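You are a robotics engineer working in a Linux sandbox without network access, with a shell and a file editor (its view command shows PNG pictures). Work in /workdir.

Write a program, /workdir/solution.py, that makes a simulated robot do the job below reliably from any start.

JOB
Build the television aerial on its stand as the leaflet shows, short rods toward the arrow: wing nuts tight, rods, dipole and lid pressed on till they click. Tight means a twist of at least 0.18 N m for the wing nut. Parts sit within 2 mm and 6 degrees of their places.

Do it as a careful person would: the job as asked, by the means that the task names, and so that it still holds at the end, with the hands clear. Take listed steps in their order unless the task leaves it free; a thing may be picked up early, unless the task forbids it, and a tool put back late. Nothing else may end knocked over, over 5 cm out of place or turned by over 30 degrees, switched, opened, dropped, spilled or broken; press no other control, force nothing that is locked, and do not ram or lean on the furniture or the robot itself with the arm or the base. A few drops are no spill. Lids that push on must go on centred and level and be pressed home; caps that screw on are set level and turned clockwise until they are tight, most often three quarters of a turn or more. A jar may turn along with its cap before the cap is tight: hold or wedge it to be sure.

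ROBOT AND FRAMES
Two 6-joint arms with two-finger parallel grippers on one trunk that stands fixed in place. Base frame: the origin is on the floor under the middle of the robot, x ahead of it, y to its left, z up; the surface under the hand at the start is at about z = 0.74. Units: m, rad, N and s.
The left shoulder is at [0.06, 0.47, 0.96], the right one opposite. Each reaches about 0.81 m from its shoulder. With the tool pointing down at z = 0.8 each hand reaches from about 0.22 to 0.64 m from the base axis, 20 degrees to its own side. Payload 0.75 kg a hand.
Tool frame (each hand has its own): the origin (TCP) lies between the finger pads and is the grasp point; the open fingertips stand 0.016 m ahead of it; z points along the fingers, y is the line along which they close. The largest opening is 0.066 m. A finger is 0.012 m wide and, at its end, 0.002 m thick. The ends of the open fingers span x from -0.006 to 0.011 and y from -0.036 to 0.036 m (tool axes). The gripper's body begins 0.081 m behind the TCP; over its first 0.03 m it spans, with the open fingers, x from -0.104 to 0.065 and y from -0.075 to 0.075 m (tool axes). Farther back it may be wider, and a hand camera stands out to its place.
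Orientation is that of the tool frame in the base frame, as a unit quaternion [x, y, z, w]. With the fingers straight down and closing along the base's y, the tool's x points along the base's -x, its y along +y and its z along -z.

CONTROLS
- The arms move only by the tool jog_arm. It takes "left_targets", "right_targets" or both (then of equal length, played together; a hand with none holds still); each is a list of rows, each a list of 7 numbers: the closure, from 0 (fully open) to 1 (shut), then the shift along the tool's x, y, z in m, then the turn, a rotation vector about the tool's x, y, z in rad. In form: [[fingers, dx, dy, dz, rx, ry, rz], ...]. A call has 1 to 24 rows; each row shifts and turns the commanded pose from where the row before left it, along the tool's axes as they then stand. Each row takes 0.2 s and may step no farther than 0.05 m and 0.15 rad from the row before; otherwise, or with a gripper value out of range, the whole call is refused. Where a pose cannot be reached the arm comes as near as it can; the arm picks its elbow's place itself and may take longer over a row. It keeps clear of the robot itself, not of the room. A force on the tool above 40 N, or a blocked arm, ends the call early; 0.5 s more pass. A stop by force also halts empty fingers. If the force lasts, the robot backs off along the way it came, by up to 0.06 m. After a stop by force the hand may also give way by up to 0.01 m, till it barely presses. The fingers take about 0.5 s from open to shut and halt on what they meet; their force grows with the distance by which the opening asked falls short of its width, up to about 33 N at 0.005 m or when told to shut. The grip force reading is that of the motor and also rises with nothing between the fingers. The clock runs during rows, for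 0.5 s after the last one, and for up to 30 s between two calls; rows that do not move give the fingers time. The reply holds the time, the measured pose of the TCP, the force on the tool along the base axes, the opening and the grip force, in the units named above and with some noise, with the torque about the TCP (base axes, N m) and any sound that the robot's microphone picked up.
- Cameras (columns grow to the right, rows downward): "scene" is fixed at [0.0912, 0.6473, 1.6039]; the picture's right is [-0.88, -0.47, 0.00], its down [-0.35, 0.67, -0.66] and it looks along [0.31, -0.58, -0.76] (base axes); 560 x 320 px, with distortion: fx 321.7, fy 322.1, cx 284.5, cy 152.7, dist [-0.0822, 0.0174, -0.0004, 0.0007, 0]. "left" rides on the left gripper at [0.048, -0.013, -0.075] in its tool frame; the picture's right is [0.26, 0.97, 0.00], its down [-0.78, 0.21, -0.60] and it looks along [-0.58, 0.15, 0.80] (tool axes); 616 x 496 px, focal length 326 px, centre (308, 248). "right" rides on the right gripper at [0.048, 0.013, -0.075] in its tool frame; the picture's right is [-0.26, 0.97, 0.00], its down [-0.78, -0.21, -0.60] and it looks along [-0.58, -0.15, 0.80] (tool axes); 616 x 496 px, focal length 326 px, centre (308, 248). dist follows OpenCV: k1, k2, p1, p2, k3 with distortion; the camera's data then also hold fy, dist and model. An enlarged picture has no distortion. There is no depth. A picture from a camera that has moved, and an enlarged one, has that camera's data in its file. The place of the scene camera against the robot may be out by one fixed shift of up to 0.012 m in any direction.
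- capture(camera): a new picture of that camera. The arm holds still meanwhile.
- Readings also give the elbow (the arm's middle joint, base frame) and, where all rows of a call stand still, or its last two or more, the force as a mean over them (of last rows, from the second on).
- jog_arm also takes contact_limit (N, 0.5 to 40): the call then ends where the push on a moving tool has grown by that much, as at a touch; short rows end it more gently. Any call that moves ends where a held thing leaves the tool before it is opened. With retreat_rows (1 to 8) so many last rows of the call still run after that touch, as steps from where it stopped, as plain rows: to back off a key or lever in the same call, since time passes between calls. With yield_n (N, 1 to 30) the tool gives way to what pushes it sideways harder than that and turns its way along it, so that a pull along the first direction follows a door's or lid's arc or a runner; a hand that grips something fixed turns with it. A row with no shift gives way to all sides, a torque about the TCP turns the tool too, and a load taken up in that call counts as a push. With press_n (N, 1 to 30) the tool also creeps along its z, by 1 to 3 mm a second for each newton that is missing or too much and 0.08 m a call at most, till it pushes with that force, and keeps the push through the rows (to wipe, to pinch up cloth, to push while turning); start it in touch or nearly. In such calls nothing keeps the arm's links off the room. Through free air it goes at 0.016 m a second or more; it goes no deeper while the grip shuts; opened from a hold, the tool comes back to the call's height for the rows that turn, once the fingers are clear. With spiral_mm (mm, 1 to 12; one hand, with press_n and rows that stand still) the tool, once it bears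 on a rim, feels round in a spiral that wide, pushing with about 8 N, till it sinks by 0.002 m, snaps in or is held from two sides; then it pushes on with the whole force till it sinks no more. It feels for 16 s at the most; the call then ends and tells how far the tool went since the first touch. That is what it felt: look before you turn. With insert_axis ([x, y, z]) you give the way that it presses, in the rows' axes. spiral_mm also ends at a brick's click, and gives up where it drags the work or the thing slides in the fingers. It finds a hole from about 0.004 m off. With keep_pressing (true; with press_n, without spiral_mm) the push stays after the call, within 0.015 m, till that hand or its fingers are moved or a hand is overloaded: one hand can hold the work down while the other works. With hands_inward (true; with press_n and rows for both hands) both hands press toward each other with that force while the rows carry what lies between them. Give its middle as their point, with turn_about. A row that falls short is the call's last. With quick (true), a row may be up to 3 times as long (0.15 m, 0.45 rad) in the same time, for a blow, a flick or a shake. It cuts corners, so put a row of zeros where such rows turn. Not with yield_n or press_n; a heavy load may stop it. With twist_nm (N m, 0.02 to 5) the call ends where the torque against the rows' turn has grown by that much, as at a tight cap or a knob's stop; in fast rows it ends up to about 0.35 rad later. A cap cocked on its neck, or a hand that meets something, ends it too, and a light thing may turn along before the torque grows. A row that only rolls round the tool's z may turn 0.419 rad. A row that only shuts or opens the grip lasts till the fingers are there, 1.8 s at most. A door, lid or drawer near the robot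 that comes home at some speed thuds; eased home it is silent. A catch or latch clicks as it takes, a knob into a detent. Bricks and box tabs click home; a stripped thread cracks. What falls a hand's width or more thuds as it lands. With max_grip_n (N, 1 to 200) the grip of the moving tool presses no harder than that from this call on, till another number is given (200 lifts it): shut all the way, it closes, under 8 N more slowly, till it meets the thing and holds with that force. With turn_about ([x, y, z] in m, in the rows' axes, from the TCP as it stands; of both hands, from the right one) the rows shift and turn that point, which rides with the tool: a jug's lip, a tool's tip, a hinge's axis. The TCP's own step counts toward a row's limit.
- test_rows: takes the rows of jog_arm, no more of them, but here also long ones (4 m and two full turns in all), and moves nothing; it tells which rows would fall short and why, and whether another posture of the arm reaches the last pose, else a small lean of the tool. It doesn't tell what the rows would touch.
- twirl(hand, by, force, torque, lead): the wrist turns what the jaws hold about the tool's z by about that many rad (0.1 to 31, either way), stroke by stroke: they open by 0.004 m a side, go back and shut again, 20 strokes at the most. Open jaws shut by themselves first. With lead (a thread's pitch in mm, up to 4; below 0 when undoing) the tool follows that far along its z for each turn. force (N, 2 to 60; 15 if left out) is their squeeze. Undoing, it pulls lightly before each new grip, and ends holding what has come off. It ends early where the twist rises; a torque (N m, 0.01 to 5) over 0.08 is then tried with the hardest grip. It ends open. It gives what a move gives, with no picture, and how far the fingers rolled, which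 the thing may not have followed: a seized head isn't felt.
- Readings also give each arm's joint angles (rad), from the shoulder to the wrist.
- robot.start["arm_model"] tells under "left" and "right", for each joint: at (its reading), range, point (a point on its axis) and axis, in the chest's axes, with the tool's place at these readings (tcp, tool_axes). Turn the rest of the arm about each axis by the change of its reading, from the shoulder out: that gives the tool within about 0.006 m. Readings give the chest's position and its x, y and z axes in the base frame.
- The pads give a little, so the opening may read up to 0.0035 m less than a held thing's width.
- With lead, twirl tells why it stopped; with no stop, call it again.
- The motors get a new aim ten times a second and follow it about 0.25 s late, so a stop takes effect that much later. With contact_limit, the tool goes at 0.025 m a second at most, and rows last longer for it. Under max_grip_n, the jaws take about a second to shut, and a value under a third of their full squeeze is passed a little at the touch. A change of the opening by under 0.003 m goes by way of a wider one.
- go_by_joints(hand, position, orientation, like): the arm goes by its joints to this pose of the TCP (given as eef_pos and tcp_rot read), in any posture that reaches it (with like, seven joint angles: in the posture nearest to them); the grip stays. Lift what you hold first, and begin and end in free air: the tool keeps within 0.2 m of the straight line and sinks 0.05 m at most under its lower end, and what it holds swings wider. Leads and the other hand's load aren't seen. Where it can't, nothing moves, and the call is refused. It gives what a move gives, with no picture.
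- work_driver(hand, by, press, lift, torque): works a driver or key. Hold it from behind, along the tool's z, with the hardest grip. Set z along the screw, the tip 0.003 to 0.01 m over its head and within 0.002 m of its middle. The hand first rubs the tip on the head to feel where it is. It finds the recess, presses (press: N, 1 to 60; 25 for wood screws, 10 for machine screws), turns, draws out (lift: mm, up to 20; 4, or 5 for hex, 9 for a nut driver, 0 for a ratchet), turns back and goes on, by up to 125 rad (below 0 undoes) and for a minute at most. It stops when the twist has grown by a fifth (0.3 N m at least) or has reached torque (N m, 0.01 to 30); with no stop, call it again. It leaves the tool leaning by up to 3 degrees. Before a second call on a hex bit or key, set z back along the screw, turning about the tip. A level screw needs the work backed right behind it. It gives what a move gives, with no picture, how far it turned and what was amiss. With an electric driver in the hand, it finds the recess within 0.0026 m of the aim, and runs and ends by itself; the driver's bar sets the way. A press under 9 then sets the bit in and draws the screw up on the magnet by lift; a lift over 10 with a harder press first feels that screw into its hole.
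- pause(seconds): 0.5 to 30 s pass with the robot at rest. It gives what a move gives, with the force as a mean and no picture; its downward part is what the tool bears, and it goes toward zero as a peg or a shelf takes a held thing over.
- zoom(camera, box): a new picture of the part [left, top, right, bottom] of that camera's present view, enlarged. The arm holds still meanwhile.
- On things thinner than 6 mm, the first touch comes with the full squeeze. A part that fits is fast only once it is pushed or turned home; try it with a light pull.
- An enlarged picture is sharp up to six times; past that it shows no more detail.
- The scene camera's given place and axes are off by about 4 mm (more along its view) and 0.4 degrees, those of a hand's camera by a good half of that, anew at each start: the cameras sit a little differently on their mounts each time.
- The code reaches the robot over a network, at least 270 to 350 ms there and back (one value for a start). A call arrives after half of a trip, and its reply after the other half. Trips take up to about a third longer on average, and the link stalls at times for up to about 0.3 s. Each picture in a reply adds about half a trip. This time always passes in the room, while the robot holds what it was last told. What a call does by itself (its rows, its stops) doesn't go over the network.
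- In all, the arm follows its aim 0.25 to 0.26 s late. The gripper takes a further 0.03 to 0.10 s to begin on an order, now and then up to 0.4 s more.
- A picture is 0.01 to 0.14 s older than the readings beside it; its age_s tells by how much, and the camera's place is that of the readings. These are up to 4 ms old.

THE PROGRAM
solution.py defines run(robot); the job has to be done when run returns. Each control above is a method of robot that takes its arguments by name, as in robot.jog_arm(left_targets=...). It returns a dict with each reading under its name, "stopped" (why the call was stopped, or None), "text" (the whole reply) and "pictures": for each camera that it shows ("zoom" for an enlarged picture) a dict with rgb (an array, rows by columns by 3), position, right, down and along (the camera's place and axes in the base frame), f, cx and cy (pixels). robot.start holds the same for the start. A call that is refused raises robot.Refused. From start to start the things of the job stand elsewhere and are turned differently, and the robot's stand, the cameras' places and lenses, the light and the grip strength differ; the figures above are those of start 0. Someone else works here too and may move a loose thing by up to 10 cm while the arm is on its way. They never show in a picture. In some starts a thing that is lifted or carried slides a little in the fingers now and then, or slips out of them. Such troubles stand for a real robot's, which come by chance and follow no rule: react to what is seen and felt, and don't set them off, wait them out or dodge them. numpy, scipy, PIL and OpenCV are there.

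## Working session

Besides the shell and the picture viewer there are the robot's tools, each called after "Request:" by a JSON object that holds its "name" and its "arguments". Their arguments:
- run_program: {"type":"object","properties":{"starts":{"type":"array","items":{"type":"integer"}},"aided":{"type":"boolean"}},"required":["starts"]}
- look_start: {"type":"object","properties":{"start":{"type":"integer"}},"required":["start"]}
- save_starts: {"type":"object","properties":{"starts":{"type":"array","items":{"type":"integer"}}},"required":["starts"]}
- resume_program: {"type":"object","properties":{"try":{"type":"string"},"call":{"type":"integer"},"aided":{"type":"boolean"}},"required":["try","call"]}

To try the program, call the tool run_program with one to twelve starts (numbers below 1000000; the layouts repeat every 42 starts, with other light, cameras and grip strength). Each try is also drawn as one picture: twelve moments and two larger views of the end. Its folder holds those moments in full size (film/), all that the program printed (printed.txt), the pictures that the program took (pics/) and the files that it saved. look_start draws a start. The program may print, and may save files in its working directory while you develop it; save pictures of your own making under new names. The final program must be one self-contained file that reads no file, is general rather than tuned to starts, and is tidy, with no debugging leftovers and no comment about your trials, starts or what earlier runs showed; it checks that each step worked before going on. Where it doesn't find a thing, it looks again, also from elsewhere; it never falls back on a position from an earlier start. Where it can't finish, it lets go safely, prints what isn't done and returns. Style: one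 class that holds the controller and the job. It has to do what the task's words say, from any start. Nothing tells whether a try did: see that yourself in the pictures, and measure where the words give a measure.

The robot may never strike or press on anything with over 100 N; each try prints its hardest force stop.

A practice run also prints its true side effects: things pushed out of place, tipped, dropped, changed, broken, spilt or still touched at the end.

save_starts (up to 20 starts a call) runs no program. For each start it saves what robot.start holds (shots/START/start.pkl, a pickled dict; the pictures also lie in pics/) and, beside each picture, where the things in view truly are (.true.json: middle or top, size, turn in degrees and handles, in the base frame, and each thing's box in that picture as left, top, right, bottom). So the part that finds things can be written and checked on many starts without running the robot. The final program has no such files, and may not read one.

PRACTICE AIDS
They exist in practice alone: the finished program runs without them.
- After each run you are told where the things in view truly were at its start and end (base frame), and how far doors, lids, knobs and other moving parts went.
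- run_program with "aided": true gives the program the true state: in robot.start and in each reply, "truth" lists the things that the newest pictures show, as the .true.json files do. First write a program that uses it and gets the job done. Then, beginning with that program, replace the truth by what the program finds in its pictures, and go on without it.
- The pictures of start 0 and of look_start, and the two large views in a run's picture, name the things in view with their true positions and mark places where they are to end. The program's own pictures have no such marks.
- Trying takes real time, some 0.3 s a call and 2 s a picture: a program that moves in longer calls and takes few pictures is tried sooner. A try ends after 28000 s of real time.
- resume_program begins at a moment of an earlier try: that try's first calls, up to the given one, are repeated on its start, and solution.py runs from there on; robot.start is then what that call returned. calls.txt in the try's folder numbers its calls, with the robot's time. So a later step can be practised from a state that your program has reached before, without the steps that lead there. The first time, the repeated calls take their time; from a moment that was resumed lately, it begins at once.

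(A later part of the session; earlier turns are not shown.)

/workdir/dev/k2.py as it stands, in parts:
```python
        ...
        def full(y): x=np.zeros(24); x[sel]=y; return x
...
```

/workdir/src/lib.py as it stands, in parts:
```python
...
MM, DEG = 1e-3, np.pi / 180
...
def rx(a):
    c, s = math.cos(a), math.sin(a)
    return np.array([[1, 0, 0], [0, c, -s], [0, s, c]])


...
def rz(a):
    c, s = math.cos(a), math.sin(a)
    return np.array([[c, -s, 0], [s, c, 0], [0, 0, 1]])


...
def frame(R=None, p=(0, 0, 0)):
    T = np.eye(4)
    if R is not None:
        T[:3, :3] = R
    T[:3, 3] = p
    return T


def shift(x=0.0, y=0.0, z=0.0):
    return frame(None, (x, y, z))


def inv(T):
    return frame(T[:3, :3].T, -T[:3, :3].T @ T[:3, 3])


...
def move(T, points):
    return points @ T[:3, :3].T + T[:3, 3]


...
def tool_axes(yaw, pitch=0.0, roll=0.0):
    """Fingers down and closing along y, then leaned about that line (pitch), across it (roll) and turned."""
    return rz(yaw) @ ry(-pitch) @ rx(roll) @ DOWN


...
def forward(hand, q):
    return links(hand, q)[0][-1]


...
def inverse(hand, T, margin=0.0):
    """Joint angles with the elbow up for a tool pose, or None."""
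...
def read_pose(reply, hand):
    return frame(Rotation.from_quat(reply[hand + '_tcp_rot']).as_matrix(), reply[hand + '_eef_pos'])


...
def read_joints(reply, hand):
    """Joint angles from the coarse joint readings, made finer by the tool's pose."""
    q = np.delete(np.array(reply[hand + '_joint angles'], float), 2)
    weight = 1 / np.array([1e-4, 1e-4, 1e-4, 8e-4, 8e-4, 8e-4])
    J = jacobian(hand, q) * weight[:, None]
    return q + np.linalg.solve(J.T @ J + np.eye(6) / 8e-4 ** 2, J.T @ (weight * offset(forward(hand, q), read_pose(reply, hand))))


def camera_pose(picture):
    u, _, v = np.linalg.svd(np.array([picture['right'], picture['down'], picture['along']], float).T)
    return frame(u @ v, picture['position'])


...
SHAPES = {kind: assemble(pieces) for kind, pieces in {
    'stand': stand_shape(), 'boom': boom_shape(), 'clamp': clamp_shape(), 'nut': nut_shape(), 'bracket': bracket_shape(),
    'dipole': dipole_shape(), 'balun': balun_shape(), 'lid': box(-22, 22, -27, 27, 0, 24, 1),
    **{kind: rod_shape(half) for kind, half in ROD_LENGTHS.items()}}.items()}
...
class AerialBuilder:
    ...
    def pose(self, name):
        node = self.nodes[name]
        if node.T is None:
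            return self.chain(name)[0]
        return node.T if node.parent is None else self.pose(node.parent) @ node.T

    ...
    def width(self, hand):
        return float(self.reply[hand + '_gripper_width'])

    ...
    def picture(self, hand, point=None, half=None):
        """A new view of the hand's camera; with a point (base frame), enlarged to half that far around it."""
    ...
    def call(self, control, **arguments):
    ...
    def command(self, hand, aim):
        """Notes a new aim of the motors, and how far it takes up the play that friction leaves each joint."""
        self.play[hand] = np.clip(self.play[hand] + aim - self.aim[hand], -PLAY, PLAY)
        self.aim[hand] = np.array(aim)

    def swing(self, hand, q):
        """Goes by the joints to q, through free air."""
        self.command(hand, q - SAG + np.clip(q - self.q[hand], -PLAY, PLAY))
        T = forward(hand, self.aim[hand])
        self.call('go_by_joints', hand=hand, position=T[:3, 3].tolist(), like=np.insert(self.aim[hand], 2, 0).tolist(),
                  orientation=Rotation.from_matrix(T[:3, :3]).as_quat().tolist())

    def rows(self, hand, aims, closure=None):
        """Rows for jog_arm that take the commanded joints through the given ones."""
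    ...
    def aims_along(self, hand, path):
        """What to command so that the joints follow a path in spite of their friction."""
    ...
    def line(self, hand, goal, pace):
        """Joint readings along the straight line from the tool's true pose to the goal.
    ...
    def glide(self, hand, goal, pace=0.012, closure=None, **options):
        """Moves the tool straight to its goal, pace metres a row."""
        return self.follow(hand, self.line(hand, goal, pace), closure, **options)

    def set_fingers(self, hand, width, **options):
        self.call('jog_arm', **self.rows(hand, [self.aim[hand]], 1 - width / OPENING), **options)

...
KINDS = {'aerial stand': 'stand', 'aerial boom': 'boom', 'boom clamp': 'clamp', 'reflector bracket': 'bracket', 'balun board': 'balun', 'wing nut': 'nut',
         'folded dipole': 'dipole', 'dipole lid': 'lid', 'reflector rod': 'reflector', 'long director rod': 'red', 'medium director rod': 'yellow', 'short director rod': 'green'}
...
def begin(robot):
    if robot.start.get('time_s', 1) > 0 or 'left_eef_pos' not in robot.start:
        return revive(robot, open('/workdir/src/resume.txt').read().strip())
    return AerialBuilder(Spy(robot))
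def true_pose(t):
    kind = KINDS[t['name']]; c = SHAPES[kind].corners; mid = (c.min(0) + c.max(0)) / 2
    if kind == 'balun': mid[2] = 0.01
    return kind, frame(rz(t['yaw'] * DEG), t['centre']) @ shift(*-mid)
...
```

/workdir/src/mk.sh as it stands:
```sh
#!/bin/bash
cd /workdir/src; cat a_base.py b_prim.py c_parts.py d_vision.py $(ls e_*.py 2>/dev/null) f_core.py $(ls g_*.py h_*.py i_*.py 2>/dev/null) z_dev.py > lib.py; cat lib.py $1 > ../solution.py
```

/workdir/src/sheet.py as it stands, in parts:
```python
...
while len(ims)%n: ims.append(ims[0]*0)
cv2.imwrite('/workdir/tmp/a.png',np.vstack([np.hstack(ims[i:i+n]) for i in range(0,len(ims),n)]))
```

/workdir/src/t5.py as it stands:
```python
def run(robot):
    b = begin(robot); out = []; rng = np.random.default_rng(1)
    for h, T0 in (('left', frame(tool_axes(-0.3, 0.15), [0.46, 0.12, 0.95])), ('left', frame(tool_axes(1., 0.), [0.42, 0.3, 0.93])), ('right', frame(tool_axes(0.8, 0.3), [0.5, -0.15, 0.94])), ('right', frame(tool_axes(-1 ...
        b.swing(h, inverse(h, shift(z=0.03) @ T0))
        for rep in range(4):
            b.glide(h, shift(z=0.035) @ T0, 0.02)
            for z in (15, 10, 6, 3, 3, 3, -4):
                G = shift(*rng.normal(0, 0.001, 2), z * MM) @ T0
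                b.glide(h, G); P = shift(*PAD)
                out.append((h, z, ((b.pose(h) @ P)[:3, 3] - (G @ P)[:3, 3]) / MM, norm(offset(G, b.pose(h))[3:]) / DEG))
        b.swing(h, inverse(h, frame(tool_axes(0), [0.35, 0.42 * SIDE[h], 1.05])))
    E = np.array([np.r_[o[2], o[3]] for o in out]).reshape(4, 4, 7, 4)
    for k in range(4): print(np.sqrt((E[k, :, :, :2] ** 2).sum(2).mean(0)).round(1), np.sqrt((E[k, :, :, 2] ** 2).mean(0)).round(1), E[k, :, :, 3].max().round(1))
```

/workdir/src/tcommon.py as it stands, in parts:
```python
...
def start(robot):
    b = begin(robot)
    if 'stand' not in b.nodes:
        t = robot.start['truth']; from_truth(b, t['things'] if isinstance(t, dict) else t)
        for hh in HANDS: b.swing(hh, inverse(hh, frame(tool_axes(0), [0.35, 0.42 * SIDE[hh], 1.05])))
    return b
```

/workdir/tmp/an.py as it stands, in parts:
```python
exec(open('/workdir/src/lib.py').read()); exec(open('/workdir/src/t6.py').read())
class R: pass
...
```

Request:
{"name": "resume_program", "arguments": {"try": "018_start2", "call": 155, "aided": true}}

```text
start 2: the program ran to its end; ended at 311 s after 28 calls; force stops 0; side effects: uhf nut1 is still touched; picture: runs/020_start2/film.png
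truly, at the start (base frame, m): aerial stand middle [0.46, 0.115, 0.803], turned -90.0 degrees; aerial boom middle [0.285, 0.113, 0.761], turned -90.0 degrees; boom clamp middle [0.337, 0.207, 0.753], turned -95.0 degrees; reflector bracket middle [0.355, 0.33, 0.793], turned -90.0 degrees; balun board middle [0.585, 0.104, 0.757], turned -14.0 degrees; wing nut middle [0.542, 0.171, 0.756], turned -105.0 degrees; wing nut middle [0.588, 0.338, 0.756], turned 28.0 degrees; wing nut middle [0.416, 0.372, 0.756], turned 33.0 degrees; folded dipole middle [0.355, -0.03, 0.761], turned 0.0 degrees; dipole lid middle [0.578, -0.057, 0.759], turned -175.0 degrees; reflector rod middle [0.406, 0.58, 0.751], turned -90.0 degrees; reflector rod middle [0.466, 0.525, 0.758], turned 96.0 degrees; reflector rod middle [0.445, 0.441, 0.758], turned -90.0 degrees; long director rod middle [0.34, -0.211, 0.758], turned -90.0 degrees; long director rod middle [0.614, -0.214, 0.751], turned -3.0 degrees; medium director rod middle [0.36, -0.251, 0.758], turned -94.0 degrees
truly, at the end (base frame, m): aerial stand middle [0.461, 0.116, 0.803], turned -90.0 degrees; aerial boom middle [0.462, 0.112, 0.846], turned -90.0 degrees; boom clamp middle [0.462, 0.126, 0.844], turned -90.0 degrees; reflector bracket middle [0.355, 0.33, 0.793], turned -90.0 degrees; balun board middle [0.585, 0.104, 0.757], turned -14.0 degrees; wing nut middle [0.542, 0.171, 0.756], turned -105.0 degrees; wing nut middle [0.462, 0.151, 0.859], turned -52.0 degrees; wing nut middle [0.416, 0.372, 0.756], turned 33.0 degrees; folded dipole middle [0.355, -0.03, 0.761], turned 0.0 degrees; dipole lid middle [0.578, -0.057, 0.759], turned -175.0 degrees; reflector rod middle [0.406, 0.58, 0.751], turned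 -90.0 degrees; reflector rod middle [0.466, 0.525, 0.758], turned 96.0 degrees; reflector rod middle [0.445, 0.441, 0.758], turned -90.0 degrees; long director rod middle [0.34, -0.211, 0.758], turned -90.0 degrees; medium director rod middle [0.36, -0.251, 0.758], turned -94.0 degrees; medium director rod middle [0.516, -0.405, 0.751], turned 130.0 degrees
```

```bash
cd /workdir/runs/020*; cat printed.txt | tail -5; grep -v "fit \(boom\|stand\|clamp\)" log.txt | sed "s/'name': 'wing nut', //; s/'foot_top_z.*//" | cut -c1-160 | paste - - - | sed 's/  */ /g; s/TRUTH//g; s/.name.: .aerial stand.,//'
```

```text
[156] turn 0 roll 0.703 F [-2.2, 2.5, -0.2] M [-0.11, 0.04, 0.2] w 0.0133 32.9 lag [-1. 3. -3. 3. 2. 18.] tool [464.4 152.1 867. ]	[157]  { 'centre': [0.461, 0.116, 0.803], 'yaw': -90.0, 'tilt': 0, 	[157]  {'centre': [0.461, 0.151, 0.859], 'yaw': 34.0, 'tilt': 0, 
[158] turn 1 roll 0.675 F [1.1, -1.6, 2.1] M [0.02, 0.15, 0.24] w 0.0134 33.5 lag [-1. 3. -3. 3. 2. 20.] tool [464.5 152. 866.9]	[159]  { 'centre': [0.461, 0.116, 0.803], 'yaw': -90.0, 'tilt': 0, 	[159]  {'centre': [0.461, 0.151, 0.859], 'yaw': 33.0, 'tilt': 0, 
[160] turn 2 roll 0.642 F [-1.8, 0.8, 1.1] M [-0.05, -0.15, 0.22] w 0.0135 32.8 lag [-1. 3. -3. 5. 2. 17.] tool [464.2 151.8 867. ]	[161]  { 'centre': [0.461, 0.116, 0.803], 'yaw': -90.0, 'tilt': 0, 	[161]  {'centre': [0.461, 0.151, 0.859], 'yaw': 33.0, 'tilt': 0, 
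[162] turn 3 roll 0.616 F [-0.5, 0.0, 0.1] M [-0.18, -0.03, 0.27] w 0.0136 33.2 lag [-1. 3. -3. 5. 2. 21.] tool [464.2 151.8 867. ]	[163]  { 'centre': [0.461, 0.116, 0.803], 'yaw': -90.0, 'tilt': 0, 	[163]  {'centre': [0.461, 0.151, 0.859], 'yaw': 32.0, 'tilt': 0, 
[164] turn 4 roll 0.586 F [-0.9, 0.3, -0.6] M [-0.18, -0.03, 0.3] w 0.0135 33.0 lag [-1. 3. -3. 5. 3. 22.] tool [464.1 151.7 867.1]	[165]  { 'centre': [0.461, 0.116, 0.803], 'yaw': -90.0, 'tilt': 0, 	[165]  {'centre': [0.461, 0.151, 0.859], 'yaw': 31.0, 'tilt': 0, 
[166] turn 5 roll 0.559 F [-0.8, 0.4, 0.6] M [-0.28, 0.02, 0.29] w 0.0135 33.0 lag [-1. 3. -3. 5. 3. 24.] tool [464. 151.5 867. ]	[167]  { 'centre': [0.461, 0.116, 0.803], 'yaw': -90.0, 'tilt': 0, 	[167]  {'centre': [0.461, 0.151, 0.859], 'yaw': 30.0, 'tilt': 0, 
[168] turn 6 roll 0.362 F [-0.9, -0.3, 1.3] M [-0.15, -0.11, 0.42] w 0.0141 33.3 lag [-2. 3. -2. 10. 1. 27.] tool [463.9 151. 867. ]	[169]  { 'centre': [0.461, 0.116, 0.803], 'yaw': -90.0, 'tilt': 0, 	[169]  {'centre': [0.461, 0.151, 0.859], 'yaw': 21.0, 'tilt': 0, 
[170] turn 7 roll 0.175 F [1.1, -2.7, 0.2] M [-0.14, -0.1, 0.6] w 0.0142 33.2 lag [-1. 3. -2. 12. 2. 41.] tool [463.5 150.4 867. ]	[171]  { 'centre': [0.461, 0.116, 0.803], 'yaw': -90.0, 'tilt': 0, 	[171]  {'centre': [0.461, 0.151, 0.859], 'yaw': 11.0, 'tilt': 0, 
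[172] turn 8 roll -0.016 F [-2.9, -0.3, -0.4] M [-0.28, -0.14, 0.73] w 0.0142 33.5 lag [-1. 3. -3. 14. 1. 49.] tool [463.4 149.7 867. ]	[173]  { 'centre': [0.461, 0.116, 0.803], 'yaw': -90.0, 'tilt': 0, 	[173]  {'centre': [0.461, 0.151, 0.859], 'yaw': 0.0, 'tilt': 0, 
[174] turn 9 roll -0.206 F [-2.8, -0.8, 0.1] M [-0.24, -0.09, 0.85] w 0.0143 32.8 lag [-1. 3. -3. 16. 2. 60.] tool [463. 149.1 867. ]	[175]  { 'centre': [0.461, 0.116, 0.803], 'yaw': -90.0, 'tilt': 0, 	[175]  {'centre': [0.461, 0.151, 0.859], 'yaw': -11.0, 'tilt': 0, 
[176] turn 10 roll -0.398 F [-5.1, 1.0, 0.0] M [-0.32, -0.17, 1.02] w 0.0145 32.9 lag [-2. 3. -2. 17. 2. 67.] tool [462.9 149.1 866.9]	[177]  { 'centre': [0.461, 0.116, 0.803], 'yaw': -90.0, 'tilt': 0, 	[177]  {'centre': [0.461, 0.151, 0.859], 'yaw': -21.0, 'tilt': 0, 
[178] turn 11 roll -0.587 F [-3.7, -1.6, -0.3] M [-0.25, -0.07, 1.19] w 0.0146 32.9 lag [-1. 4. -4. 18. 4. 78.] tool [462.4 148.7 867. ]	[179]  { 'centre': [0.461, 0.116, 0.803], 'yaw': -90.0, 'tilt': 0, 	[179]  {'centre': [0.461, 0.151, 0.859], 'yaw': -31.0, 'tilt': 0, 
[180] turn 12 roll -0.775 F [-4.5, -0.5, -0.2] M [-0.22, 0.05, 1.37] w 0.0145 32.7 lag [-0. 4. -4. 21. 5. 91.] tool [461.4 148.1 867. ]	[181]  { 'centre': [0.461, 0.116, 0.803], 'yaw': -90.0, 'tilt': 0, 	[181]  {'centre': [0.461, 0.151, 0.859], 'yaw': -42.0, 'tilt': 0, 
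[182] turn 13 roll -0.964 F [-2.5, -2.3, 1.0] M [-0.21, 0.09, 1.52] w 0.0151 32.8 lag [ -0. 4. -4. 22. 7. 101.] tool [460.9 147.9 867. ]	[183]  { 'centre': [0.461, 0.116, 0.803], 'yaw': -90.0, 'tilt': 0, 	[183]  {'centre': [0.462, 0.151, 0.859], 'yaw': -52.0, 'tilt': 0, 
```

```bash
cd /workdir; cat > dev/layouts.py <<'E'
exec(open('/workdir/src/lib.py').read())
import glob
COL={'stand':(90,90,90),'boom':(200,200,200),'clamp':(0,200,220),'nut':(255,0,255),'bracket':(0,0,0),'dipole':(255,255,255),'balun':(0,120,0),'lid':(0,128,255),'reflector':(120,60,60),'red':(0,0,255),'yellow':(0,255,255),'green':(0,255,0)}
def things(n):
    out=[]
    for f in sorted(glob.glob(f'/workdir/shots/{n}/pics/*.true.json')):
        t=json.load(open(f))
        for x in (t['things'] if isinstance(t,dict) else t):
            if x['name'] in KINDS and not any(x['name']==y['name'] and x['centre']==y['centre'] for y in out): out.append(x)
    return out
if __name__=='__main__':
    ims=[]
    for n in range(20):
        im=np.full((190,430,3),(170,150,130),np.uint8); px=lambda p:np.c_[215-p[:,1]*300,245-p[:,0]*300].astype(np.int32)
        for s in (1,-1):
            for r in (0.59,0.72): cv2.circle(im,tuple(px(np.array([[0.06,0.47*s]]))[0].tolist()),int(r*300),(140,120,100),1)
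        for t in things(n):
            k,T=true_pose(t)
            for s in SHAPES[k].solids: cv2.fillConvexPoly(im,cv2.convexHull(px(move(T,s.corners))),COL[k])
            if t['tilt']>4: print(n,k,t['tilt'],t['centre'],t['foot_top_z'],end=' | '); cv2.circle(im,tuple(px(T[None,:3,3])[0].tolist()),9,(255,0,0),1)
        cv2.putText(im,str(n),(3,15),0,.5,(0,0,0),1); ims.append(im)
    cv2.imwrite('/workdir/tmp/a.png',np.vstack([np.hstack(ims[i:i+4]) for i in range(0,20,4)]))
E
rm -f tmp/a.png; python dev/layouts.py
```

```text
0 nut 90 [0.391, 0.447, 0.747] [0.734, 0.76] | 1 reflector 90 [0.44, 0.486, 0.747] [0.74, 0.754] | 7 nut 90 [0.542, 0.537, 0.747] [0.734, 0.76] | 10 nut 42 [0.286, 0.152, 0.752] [0.734, 0.77] | 10 nut 90 [0.276, 0.06, 0.747] [0.734, 0.76] | 11 red 11 [0.505, -0.334, 0.756] [0.729, 0.784] | 13 nut 14 [0.481, 0.584, 0.751] [0.738, 0.764] | 16 red 11 [0.665, -0.474, 0.756] [0.729, 0.784] | 16 yellow 12 [0.661, -0.327, 0.756] [0.729, 0.783] | 19 clamp 20 [0.295, 0.205, 0.749] [0.74, 0.759] | 
```

View /workdir/tmp/a.png

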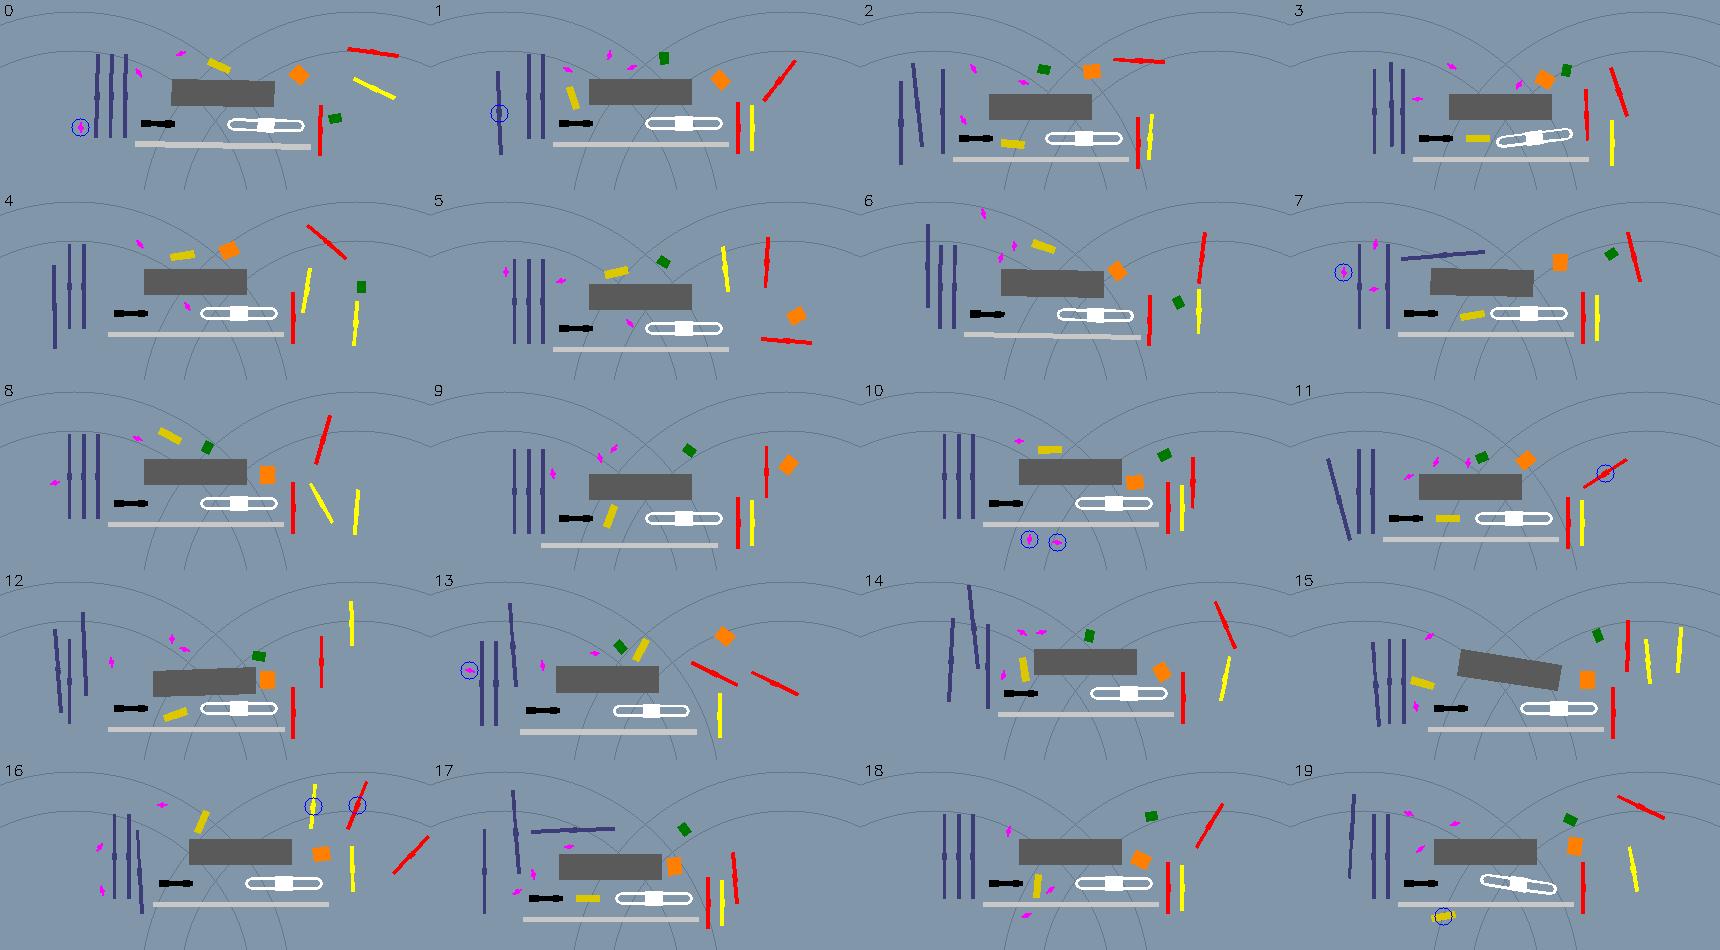

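```bash
cd /workdir/src; cat > t9.py <<'E'
def run(robot):
    b = begin(robot); h = 'left'
    for i, yaw in enumerate((0, np.pi / 2, -np.pi / 2, 0)):
        Tr = frame(tool_axes(yaw), [0.36, -0.2, 1.0]); b.swing('right', inverse('right', Tr))
        if i == 3: b.set_fingers('right', 0)
        if i == 0:
            best = None
            for roll in np.arange(0, 6.28, 0.1):
                C = frame(rz(np.pi) @ rx(-np.pi / 2 - 0.0) @ rz(roll), [0.36, 0.1, 1.1]); q = inverse(h, C @ inv(b.lens[h]), 0.05)
                if q is not None and (best is None or abs(q[3]) + abs(q[5]) < best[0]): best = (abs(q[3]) + abs(q[5]), q)
            b.swing(h, best[1])
        v = b.picture(h); pickle.dump((v.rgb, v.f, v.c, b.pose(h + ' camera'), b.pose('right'), b.width('right')), open(f'g{i}.pkl', 'wb'))
E
./mk.sh t9.py; cd ..; python - <<'E'
exec(open('/workdir/src/lib.py').read())
s=pickle.load(open('/workdir/shots/2/start.pkl','rb')); lens=inv(read_pose(s,'left'))@camera_pose(s['pictures']['left'])
for roll in np.arange(0,6.28,0.4):
    C = frame(rz(np.pi) @ rx(-np.pi / 2) @ rz(roll), [0.36, 0.1, 1.1]); T=C@inv(lens); print(roll.round(1),C[:3,2],inverse('left',T),T[:3,3])
E
```

```text
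0.0 [-0. -1.  0.] [0.78 0.53 1.78 2.54 1.55 0.29] [0.36 0.01 1.11]
0.4 [-0. -1.  0.] [0.71 0.59 1.63 2.28 1.62 0.07] [0.36 0.01 1.11]
0.8 [-0. -1.  0.] [ 0.66  0.62  1.46  2.03  1.64 -0.13] [0.36 0.01 1.1 ]
1.2 [-0. -1.  0.] [ 0.64  0.63  1.32  1.78  1.62 -0.33] [0.35 0.01 1.1 ]
1.6 [-0. -1.  0.] [ 0.63  0.6   1.21  1.55  1.58 -0.52] [0.35 0.01 1.1 ]
2.0 [-0. -1.  0.] [ 0.64  0.53  1.17  1.33  1.49 -0.73] [0.35 0.01 1.1 ]
2.4 [-0. -1.  0.] [ 0.67  0.44  1.21  1.12  1.35 -0.96] [0.36 0.01 1.1 ]
2.8 [-0. -1.  0.] [ 0.73  0.32  1.31  0.94  1.14 -1.18] [0.36 0.01 1.09]
3.2 [-0. -1.  0.] [ 0.8   0.21  1.46  0.79  0.86 -1.4 ] [0.36 0.01 1.09]
3.6 [-0. -1.  0.] [ 0.88  0.12  1.62  0.67  0.53 -1.62] [0.36 0.01 1.09]
4.0 [-0. -1.  0.] None [0.36 0.01 1.1 ]
4.4 [-0. -1.  0.] None [0.37 0.01 1.1 ]
4.8 [-0. -1.  0.] None [0.37 0.01 1.1 ]
5.2 [-0. -1.  0.] None [0.37 0.01 1.1 ]
5.6 [-0. -1.  0.] [0.92 0.36 1.98 2.94 1.26 0.7 ] [0.36 0.01 1.1 ]
6.0 [-0. -1.  0.] [0.84 0.47 1.88 2.71 1.47 0.46] [0.36 0.01 1.11]
```

Request:
{"name": "run_program", "arguments": {"starts": [2], "aided": true}}

```text
start 2: the program ran to its end; ended at 16 s after 10 calls; force stops 0; side effects: none; picture: runs/021_start2/film.png
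truly, at the start (base frame, m): aerial stand middle [0.46, 0.115, 0.803], turned -90.0 degrees; aerial boom middle [0.285, 0.113, 0.761], turned -90.0 degrees; boom clamp middle [0.337, 0.207, 0.753], turned -95.0 degrees; reflector bracket middle [0.355, 0.33, 0.793], turned -90.0 degrees; balun board middle [0.585, 0.104, 0.757], turned -14.0 degrees; wing nut middle [0.542, 0.171, 0.756], turned -105.0 degrees; wing nut middle [0.588, 0.338, 0.756], turned 28.0 degrees; wing nut middle [0.416, 0.372, 0.756], turned 33.0 degrees; folded dipole middle [0.355, -0.03, 0.761], turned 0.0 degrees; dipole lid middle [0.578, -0.057, 0.759], turned -175.0 degrees; reflector rod middle [0.406, 0.58, 0.751], turned -90.0 degrees; reflector rod middle [0.466, 0.525, 0.758], turned 96.0 degrees; reflector rod middle [0.445, 0.441, 0.758], turned -90.0 degrees; long director rod middle [0.34, -0.211, 0.758], turned -90.0 degrees; long director rod middle [0.614, -0.214, 0.751], turned -3.0 degrees; medium director rod middle [0.36, -0.251, 0.758], turned -94.0 degrees
truly, at the end (base frame, m): aerial stand middle [0.46, 0.115, 0.803], turned -90.0 degrees; aerial boom middle [0.285, 0.113, 0.761], turned -90.0 degrees; boom clamp middle [0.337, 0.207, 0.753], turned -95.0 degrees; reflector bracket middle [0.355, 0.33, 0.793], turned -90.0 degrees; balun board middle [0.585, 0.104, 0.757], turned -14.0 degrees; wing nut middle [0.542, 0.171, 0.756], turned -105.0 degrees; wing nut middle [0.588, 0.338, 0.756], turned 28.0 degrees; wing nut middle [0.416, 0.372, 0.756], turned 33.0 degrees; folded dipole middle [0.355, -0.03, 0.761], turned 0.0 degrees; dipole lid middle [0.578, -0.057, 0.759], turned -175.0 degrees; reflector rod middle [0.406, 0.58, 0.751], turned -90.0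 degrees; reflector rod middle [0.466, 0.525, 0.758], turned 96.0 degrees; reflector rod middle [0.445, 0.441, 0.758], turned -90.0 degrees; long director rod middle [0.34, -0.211, 0.758], turned -90.0 degrees; long director rod middle [0.614, -0.214, 0.751], turned -3.0 degrees; medium director rod middle [0.36, -0.251, 0.758], turned -94.0 degrees
```

```bash
cd /workdir; cat > dev/hand.py <<'E'
exec(open('/workdir/src/lib.py').read())
import glob
run=sorted(glob.glob('/workdir/runs/021*'))[0]; ims=[]
for i in range(4):
    rgb,f,c,Cam,Tr,w=pickle.load(open(f'{run}/g{i}.pkl','rb')); C=inv(Cam)@Tr; eye=inv(C)[:3,3]
    ax=0 if abs(eye[1])>abs(eye[0]) else 1
    # rectify onto the tool's mid plane: 2.5 px per mm
    u,v=np.meshgrid(np.arange(-130,130,1/1.8),np.arange(-270,30,1/1.8)); P=np.zeros(u.shape+(3,)); P[...,ax]=u*MM; P[...,2]=v*MM
    q=move(C,P); uv=(c+f*q[...,:2]/q[...,2:]).astype(np.float32)
    im=cv2.remap(((rgb[...,::-1]/255.)**0.5*255).astype(np.uint8),uv[...,0],uv[...,1],cv2.INTER_CUBIC)
    for x in range(-120,121,20):
        X=int((x+130)*1.8); im[::4,X]=(0,255,255); cv2.putText(im,str(x),(X-10,10),0,.3,(0,0,255),1)
    for z in range(-260,21,20):
        Z=int((z+270)*1.8); im[Z,::4]=(0,255,255); cv2.putText(im,str(z),(0,Z),0,.3,(0,0,255),1)
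    print(i,'axis','xy'[ax],'eye',(eye*1e3).round(),w); ims.append(im)
cv2.imwrite('/workdir/tmp/a.png',np.hstack(ims))
E
rm tmp/a.png; python dev/hand.py
```

```text
0 axis x eye [  1. 300. -95.] 0.0662
1 axis y eye [-300.    2.  -96.] 0.0662
2 axis y eye [299.   3. -95.] 0.0662
3 axis x eye [ -1. 300. -97.] 0.0001
```

View /workdir/tmp/a.png

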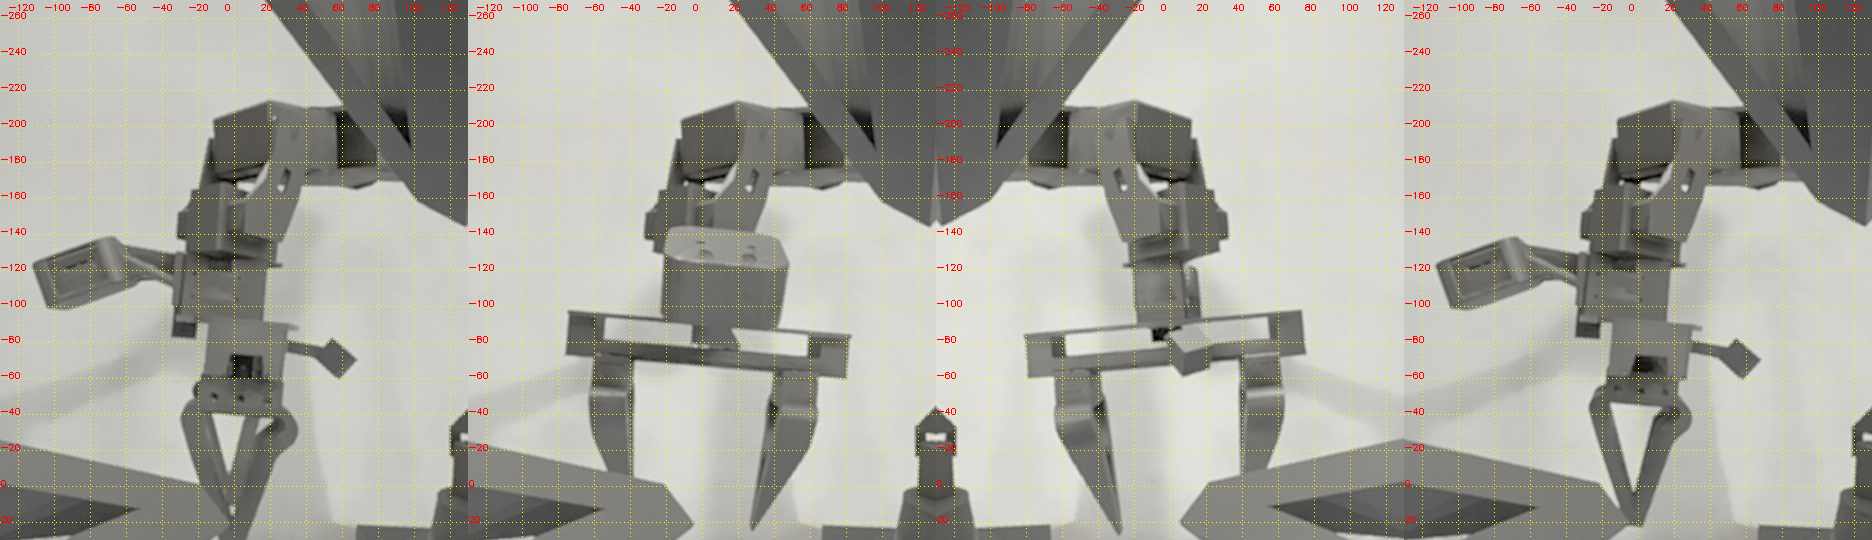

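```bash
cd /workdir/src; cat > t9.py <<'E'
def run(robot):
    b = begin(robot); h = 'left'
    for T0 in (frame(tool_axes(-0.3, 0.15), [0.46, 0.12, 0.95]), frame(tool_axes(-0.3, 0.15), [0.50, 0.085, 0.92])):
      q0 = inverse(h, T0); print(q0)
      b.swing(h, inverse(h, shift(z=0.06) @ T0)); b.swing(h, q0); a0 = b.aim[h].copy()
      for mode in ('joints', 'rows'):
        E = []; t = b.reply['time_s']
        for rep in range(10):
            for d in (-0.05, 0):
                a = a0 + np.array([0.2, 0, 1, 0.2, -1, 0]) * d
                if mode == 'rows': b.call('jog_arm', **b.rows(h, [(a + b.aim[h]) / 2, a]))
                else:
                    T = forward(h, a); b.command(h, a)
                    b.call('go_by_joints', hand=h, position=T[:3, 3].tolist(), like=np.insert(a, 2, 0).tolist(), orientation=Rotation.from_matrix(T[:3, :3]).as_quat().tolist())
            E.append(np.r_[b.reply['left_eef_pos'], read_joints(b.reply, h) - a0] * 1e3)
        print(mode, np.std(E[1:], 0).round(2), np.mean(E, 0)[3:].round(1), (b.reply['time_s'] - t) / 20)
E
./mk.sh t9.py
```

```text
(no output)
```

Request:
{"name": "run_program", "arguments": {"starts": [2], "aided": true}}

```text
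start 2: the program ran to its end; ended at 101 s after 84 calls; force stops 0; side effects: none; picture: runs/022_start2/film.png
truly, at the start (base frame, m): aerial stand middle [0.46, 0.115, 0.803], turned -90.0 degrees; aerial boom middle [0.285, 0.113, 0.761], turned -90.0 degrees; boom clamp middle [0.337, 0.207, 0.753], turned -95.0 degrees; reflector bracket middle [0.355, 0.33, 0.793], turned -90.0 degrees; balun board middle [0.585, 0.104, 0.757], turned -14.0 degrees; wing nut middle [0.542, 0.171, 0.756], turned -105.0 degrees; wing nut middle [0.588, 0.338, 0.756], turned 28.0 degrees; wing nut middle [0.416, 0.372, 0.756], turned 33.0 degrees; folded dipole middle [0.355, -0.03, 0.761], turned 0.0 degrees; dipole lid middle [0.578, -0.057, 0.759], turned -175.0 degrees; reflector rod middle [0.406, 0.58, 0.751], turned -90.0 degrees; reflector rod middle [0.466, 0.525, 0.758], turned 96.0 degrees; reflector rod middle [0.445, 0.441, 0.758], turned -90.0 degrees; long director rod middle [0.34, -0.211, 0.758], turned -90.0 degrees; long director rod middle [0.614, -0.214, 0.751], turned -3.0 degrees; medium director rod middle [0.36, -0.251, 0.758], turned -94.0 degrees
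truly, at the end (base frame, m): aerial stand middle [0.46, 0.115, 0.803], turned -90.0 degrees; aerial boom middle [0.285, 0.113, 0.761], turned -90.0 degrees; boom clamp middle [0.337, 0.207, 0.753], turned -95.0 degrees; reflector bracket middle [0.355, 0.33, 0.793], turned -90.0 degrees; balun board middle [0.585, 0.104, 0.757], turned -14.0 degrees; wing nut middle [0.542, 0.171, 0.756], turned -105.0 degrees; wing nut middle [0.588, 0.338, 0.756], turned 28.0 degrees; wing nut middle [0.416, 0.372, 0.756], turned 33.0 degrees; folded dipole middle [0.355, -0.03, 0.761], turned 0.0 degrees; dipole lid middle [0.578, -0.057, 0.759], turned -175.0 degrees; reflector rod middle [0.406, 0.58, 0.751], turned -90.0 degrees; reflector rod middle [0.466, 0.525, 0.758], turned 96.0 degrees; reflector rod middle [0.445, 0.441, 0.758], turned -90.0 degrees; long director rod middle [0.34, -0.211, 0.758], turned -90.0 degrees; long director rod middle [0.614, -0.214, 0.751], turned -3.0 degrees; medium director rod middle [0.36, -0.251, 0.758], turned -94.0 degrees
[ 0.74  0.55  1.15 -0.07  1.31  0.46]
joints [0.21 0.37 1.16 0.73 1.22 3.07 0.52 3.14 1.68] [-2.1 10.7 -4.5 -2.4  8.5  1.8] 1.105
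rows [0.96 0.79 2.56 1.62 0.96 8.2  2.23 4.94 1.6 ] [-2.  14.9 -2.2 -2.1  6.7  1.2] 1.27
[ 0.74  0.81  0.79 -0.06  1.41  0.45]
joints [0.23 0.4  2.6  1.21 2.53 5.15 2.01 4.61 0.96] [-2.1 43.4 -6.1 -2.9  9.3  0.8] 1.105
rows [0.59 0.92 1.85 1.65 1.64 6.2  2.02 3.76 1.25] [-2.8 35.4 -0.3 -2.2  5.   0.4] 1.25
```

```bash
cd /workdir/src; python - <<'E'
s=open('t5.py').read()
s=s.replace("b.glide(h, G); P","step(b, h, G); P").replace("def run(robot):","""def step(b, h, G):
    a = b.aims_along(h, b.line(h, G, 1.0))[-1]
    T = forward(h, a); b.command(h, a)
    b.call('go_by_joints', hand=h, position=T[:3, 3].tolist(), like=np.insert(a, 2, 0).tolist(), orientation=Rotation.from_matrix(T[:3, :3]).as_quat().tolist())
def run(robot):""")
open('t9.py','w').write(s)
E
./mk.sh t9.py
```

```text
(no output)
```

Request:
{"name": "run_program", "arguments": {"starts": [2,5], "aided": true}}

```text
start 2: the program ran to its end; ended at 158 s after 136 calls; force stops 0; side effects: none; picture: runs/023_start2/film.png
truly, at the start (base frame, m): aerial stand middle [0.46, 0.115, 0.803], turned -90.0 degrees; aerial boom middle [0.285, 0.113, 0.761], turned -90.0 degrees; boom clamp middle [0.337, 0.207, 0.753], turned -95.0 degrees; reflector bracket middle [0.355, 0.33, 0.793], turned -90.0 degrees; balun board middle [0.585, 0.104, 0.757], turned -14.0 degrees; wing nut middle [0.542, 0.171, 0.756], turned -105.0 degrees; wing nut middle [0.588, 0.338, 0.756], turned 28.0 degrees; wing nut middle [0.416, 0.372, 0.756], turned 33.0 degrees; folded dipole middle [0.355, -0.03, 0.761], turned 0.0 degrees; dipole lid middle [0.578, -0.057, 0.759], turned -175.0 degrees; reflector rod middle [0.406, 0.58, 0.751], turned -90.0 degrees; reflector rod middle [0.466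, 0.525, 0.758], turned 96.0 degrees; reflector rod middle [0.445, 0.441, 0.758], turned -90.0 degrees; long director rod middle [0.34, -0.211, 0.758], turned -90.0 degrees; long director rod middle [0.614, -0.214, 0.751], turned -3.0 degrees; medium director rod middle [0.36, -0.251, 0.758], turned -94.0 degrees
truly, at the end (base frame, m): aerial stand middle [0.46, 0.115, 0.803], turned -90.0 degrees; aerial boom middle [0.285, 0.113, 0.761], turned -90.0 degrees; boom clamp middle [0.337, 0.207, 0.753], turned -95.0 degrees; reflector bracket middle [0.355, 0.33, 0.793], turned -90.0 degrees; balun board middle [0.585, 0.104, 0.757], turned -14.0 degrees; wing nut middle [0.542, 0.171, 0.756], turned -105.0 degrees; wing nut middle [0.588, 0.338, 0.756], turned 28.0 degrees; wing nut middle [0.416, 0.372, 0.756], turned 33.0 degrees; folded dipole middle [0.355, -0.03, 0.761], turned 0.0 degrees; dipole lid middle [0.578, -0.057, 0.759], turned -175.0 degrees; reflector rod middle [0.406, 0.58, 0.751], turned -90.0 degrees; reflector rod middle [0.466, 0.525, 0.758], turned 96.0 degrees; reflector rod middle [0.445, 0.441, 0.758], turned -90.0 degrees; long director rod middle [0.34, -0.211, 0.758], turned -90.0 degrees; long director rod middle [0.614, -0.214, 0.751], turned -3.0 degrees; medium director rod middle [0.36, -0.251, 0.758], turned -94.0 degrees
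[1.5 0.8 0.6 0.8 1.1 1.  0.5] [5.1 1.9 1.3 1.  2.2 1.3 1.2] 0.7
[1.  0.9 0.6 1.1 0.6 0.4 1. ] [2.7 0.8 0.8 1.3 0.5 0.8 0.9] 1.1
[0.8 0.9 1.1 0.7 1.  1.  0.8] [4.  0.8 1.9 1.  2.7 0.6 1. ] 1.2
[1.7 0.5 0.7 0.8 0.9 0.7 1.5] [1.4 0.8 0.9 0.4 0.8 0.6 1.7] 1.3

start 5: the program ran to its end; ended at 154 s after 136 calls; force stops 0; side effects: none; picture: runs/023_start5/film.png
truly, at the start (base frame, m): aerial stand middle [0.46, 0.015, 0.803], turned -90.0 degrees; aerial boom middle [0.285, 0.013, 0.761], turned -90.0 degrees; boom clamp middle [0.542, 0.095, 0.753], turned -77.0 degrees; reflector bracket middle [0.355, 0.231, 0.793], turned -90.0 degrees; balun board middle [0.576, -0.063, 0.757], turned 146.0 degrees; wing nut middle [0.372, 0.05, 0.756], turned 38.0 degrees; wing nut middle [0.513, 0.28, 0.756], turned -81.0 degrees; wing nut middle [0.543, 0.463, 0.756], turned 4.0 degrees; folded dipole middle [0.355, -0.13, 0.761], turned 0.0 degrees; dipole lid middle [0.397, -0.505, 0.752], turned -150.0 degrees; reflector rod middle [0.445, 0.435, 0.758], turned -90.0 degrees; reflector rod middle [0.445, 0.388, 0.758], turned -90.0 degrees; reflector rod middle [0.445, 0.341, 0.758], turned -90.0 degrees; long director rod middle [0.314, -0.471, 0.751], turned 176.0 degrees; long director rod middle [0.575, -0.406, 0.758], turned -93.0 degrees; medium director rod middle [0.553, -0.268, 0.758], turned -83.0 degrees
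truly, at the end (base frame, m): aerial stand middle [0.46, 0.015, 0.803], turned -90.0 degrees; aerial boom middle [0.285, 0.013, 0.761], turned -90.0 degrees; boom clamp middle [0.542, 0.095, 0.753], turned -77.0 degrees; reflector bracket middle [0.355, 0.231, 0.793], turned -90.0 degrees; balun board middle [0.576, -0.063, 0.757], turned 146.0 degrees; wing nut middle [0.372, 0.05, 0.756], turned 38.0 degrees; wing nut middle [0.513, 0.28, 0.756], turned -81.0 degrees; wing nut middle [0.543, 0.463, 0.756], turned 4.0 degrees; folded dipole middle [0.355, -0.13, 0.761], turned 0.0 degrees; dipole lid middle [0.397, -0.505, 0.752], turned -150.0 degrees; reflector rod middle [0.445, 0.435, 0.758], turned -90.0 degrees; reflector rod middle [0.445, 0.388, 0.758], turned -90.0 degrees; reflector rod middle [0.445, 0.341, 0.758], turned -90.0 degrees; long director rod middle [0.314, -0.471, 0.751], turned 176.0 degrees; long director rod middle [0.575, -0.406, 0.758], turned -93.0 degrees; medium director rod middle [0.553, -0.268, 0.758], turned -83.0 degrees
[1.9 0.4 0.9 0.9 0.8 0.5 0.8] [3.4 1.8 1.8 1.  0.8 0.5 1.7] 0.6
[1.1 0.8 0.8 0.5 0.7 0.8 1.4] [1.9 1.4 0.8 1.2 1.1 0.5 1. ] 1.6
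[0.8 0.8 0.9 0.6 0.8 1.  0.8] [2.5 1.2 0.7 0.8 0.6 0.8 1.2] 1.2
[1.4 0.5 0.5 0.6 0.9 0.5 1.7] [2.5 0.6 0.3 0.7 0.5 0.2 1.3] 1.3
```

```bash
cd /workdir; cat > tmp/an.py <<'E'
exec(open('/workdir/src/lib.py').read())
ims=[]
for n in (1,4,9,12,15,16):
    s=pickle.load(open(f'/workdir/shots/{n}/start.pkl','rb')); p=s['pictures']['scene']; im=np.ascontiguousarray(p['rgb'][...,::-1]); C=inv(camera_pose(p))
    K=np.array([[p['f'],0,p['cx']],[0,p.get('fy',p['f']),p['cy']],[0,0,1]])
    def line(a,b,col):
        P=move(C,np.linspace(a,b,60)); uv=cv2.projectPoints(P,np.zeros(3),np.zeros(3),K,np.array(p['dist'],float))[0][:,0]
        for (x,y),q in zip(uv,P):
            if 0<=x<559 and 0<=y<319 and np.hypot(*q[:2])<1.2*q[2]: im[int(y),int(x)]=col
    for x in (0.2,0.7,0.8): line((x,-.7,.74),(x,.7,.74),(0,0,255))
    for y in (-.6,0,.6): line((0.2,y,.74),(0.8,y,.74),(0,0,255))
    for x in (0,0.1): line((x,-.5,.9),(x,.5,.9),(0,255,0))
    line((0,0,0),(0,0,1.2),(0,255,255)); print(n,np.round(p['position'],2),p['rgb'].shape)
    ims.append(cv2.resize(im,(616,352)))
cv2.imwrite('/workdir/tmp/a.png',np.vstack([np.hstack(ims[:3]),np.hstack(ims[3:])]))
E
rm tmp/a.png; python tmp/an.py
```

```text
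1 [0.25 0.85 1.41] (320, 560, 3)
4 [0.05 0.65 1.64] (320, 560, 3)
9 [-0.15  0.56  1.98] (320, 560, 3)
12 [-0.36  0.98  1.59] (320, 560, 3)
15 [0.2  0.3  1.89] (320, 560, 3)
16 [0.09 0.34 1.76] (320, 560, 3)
```

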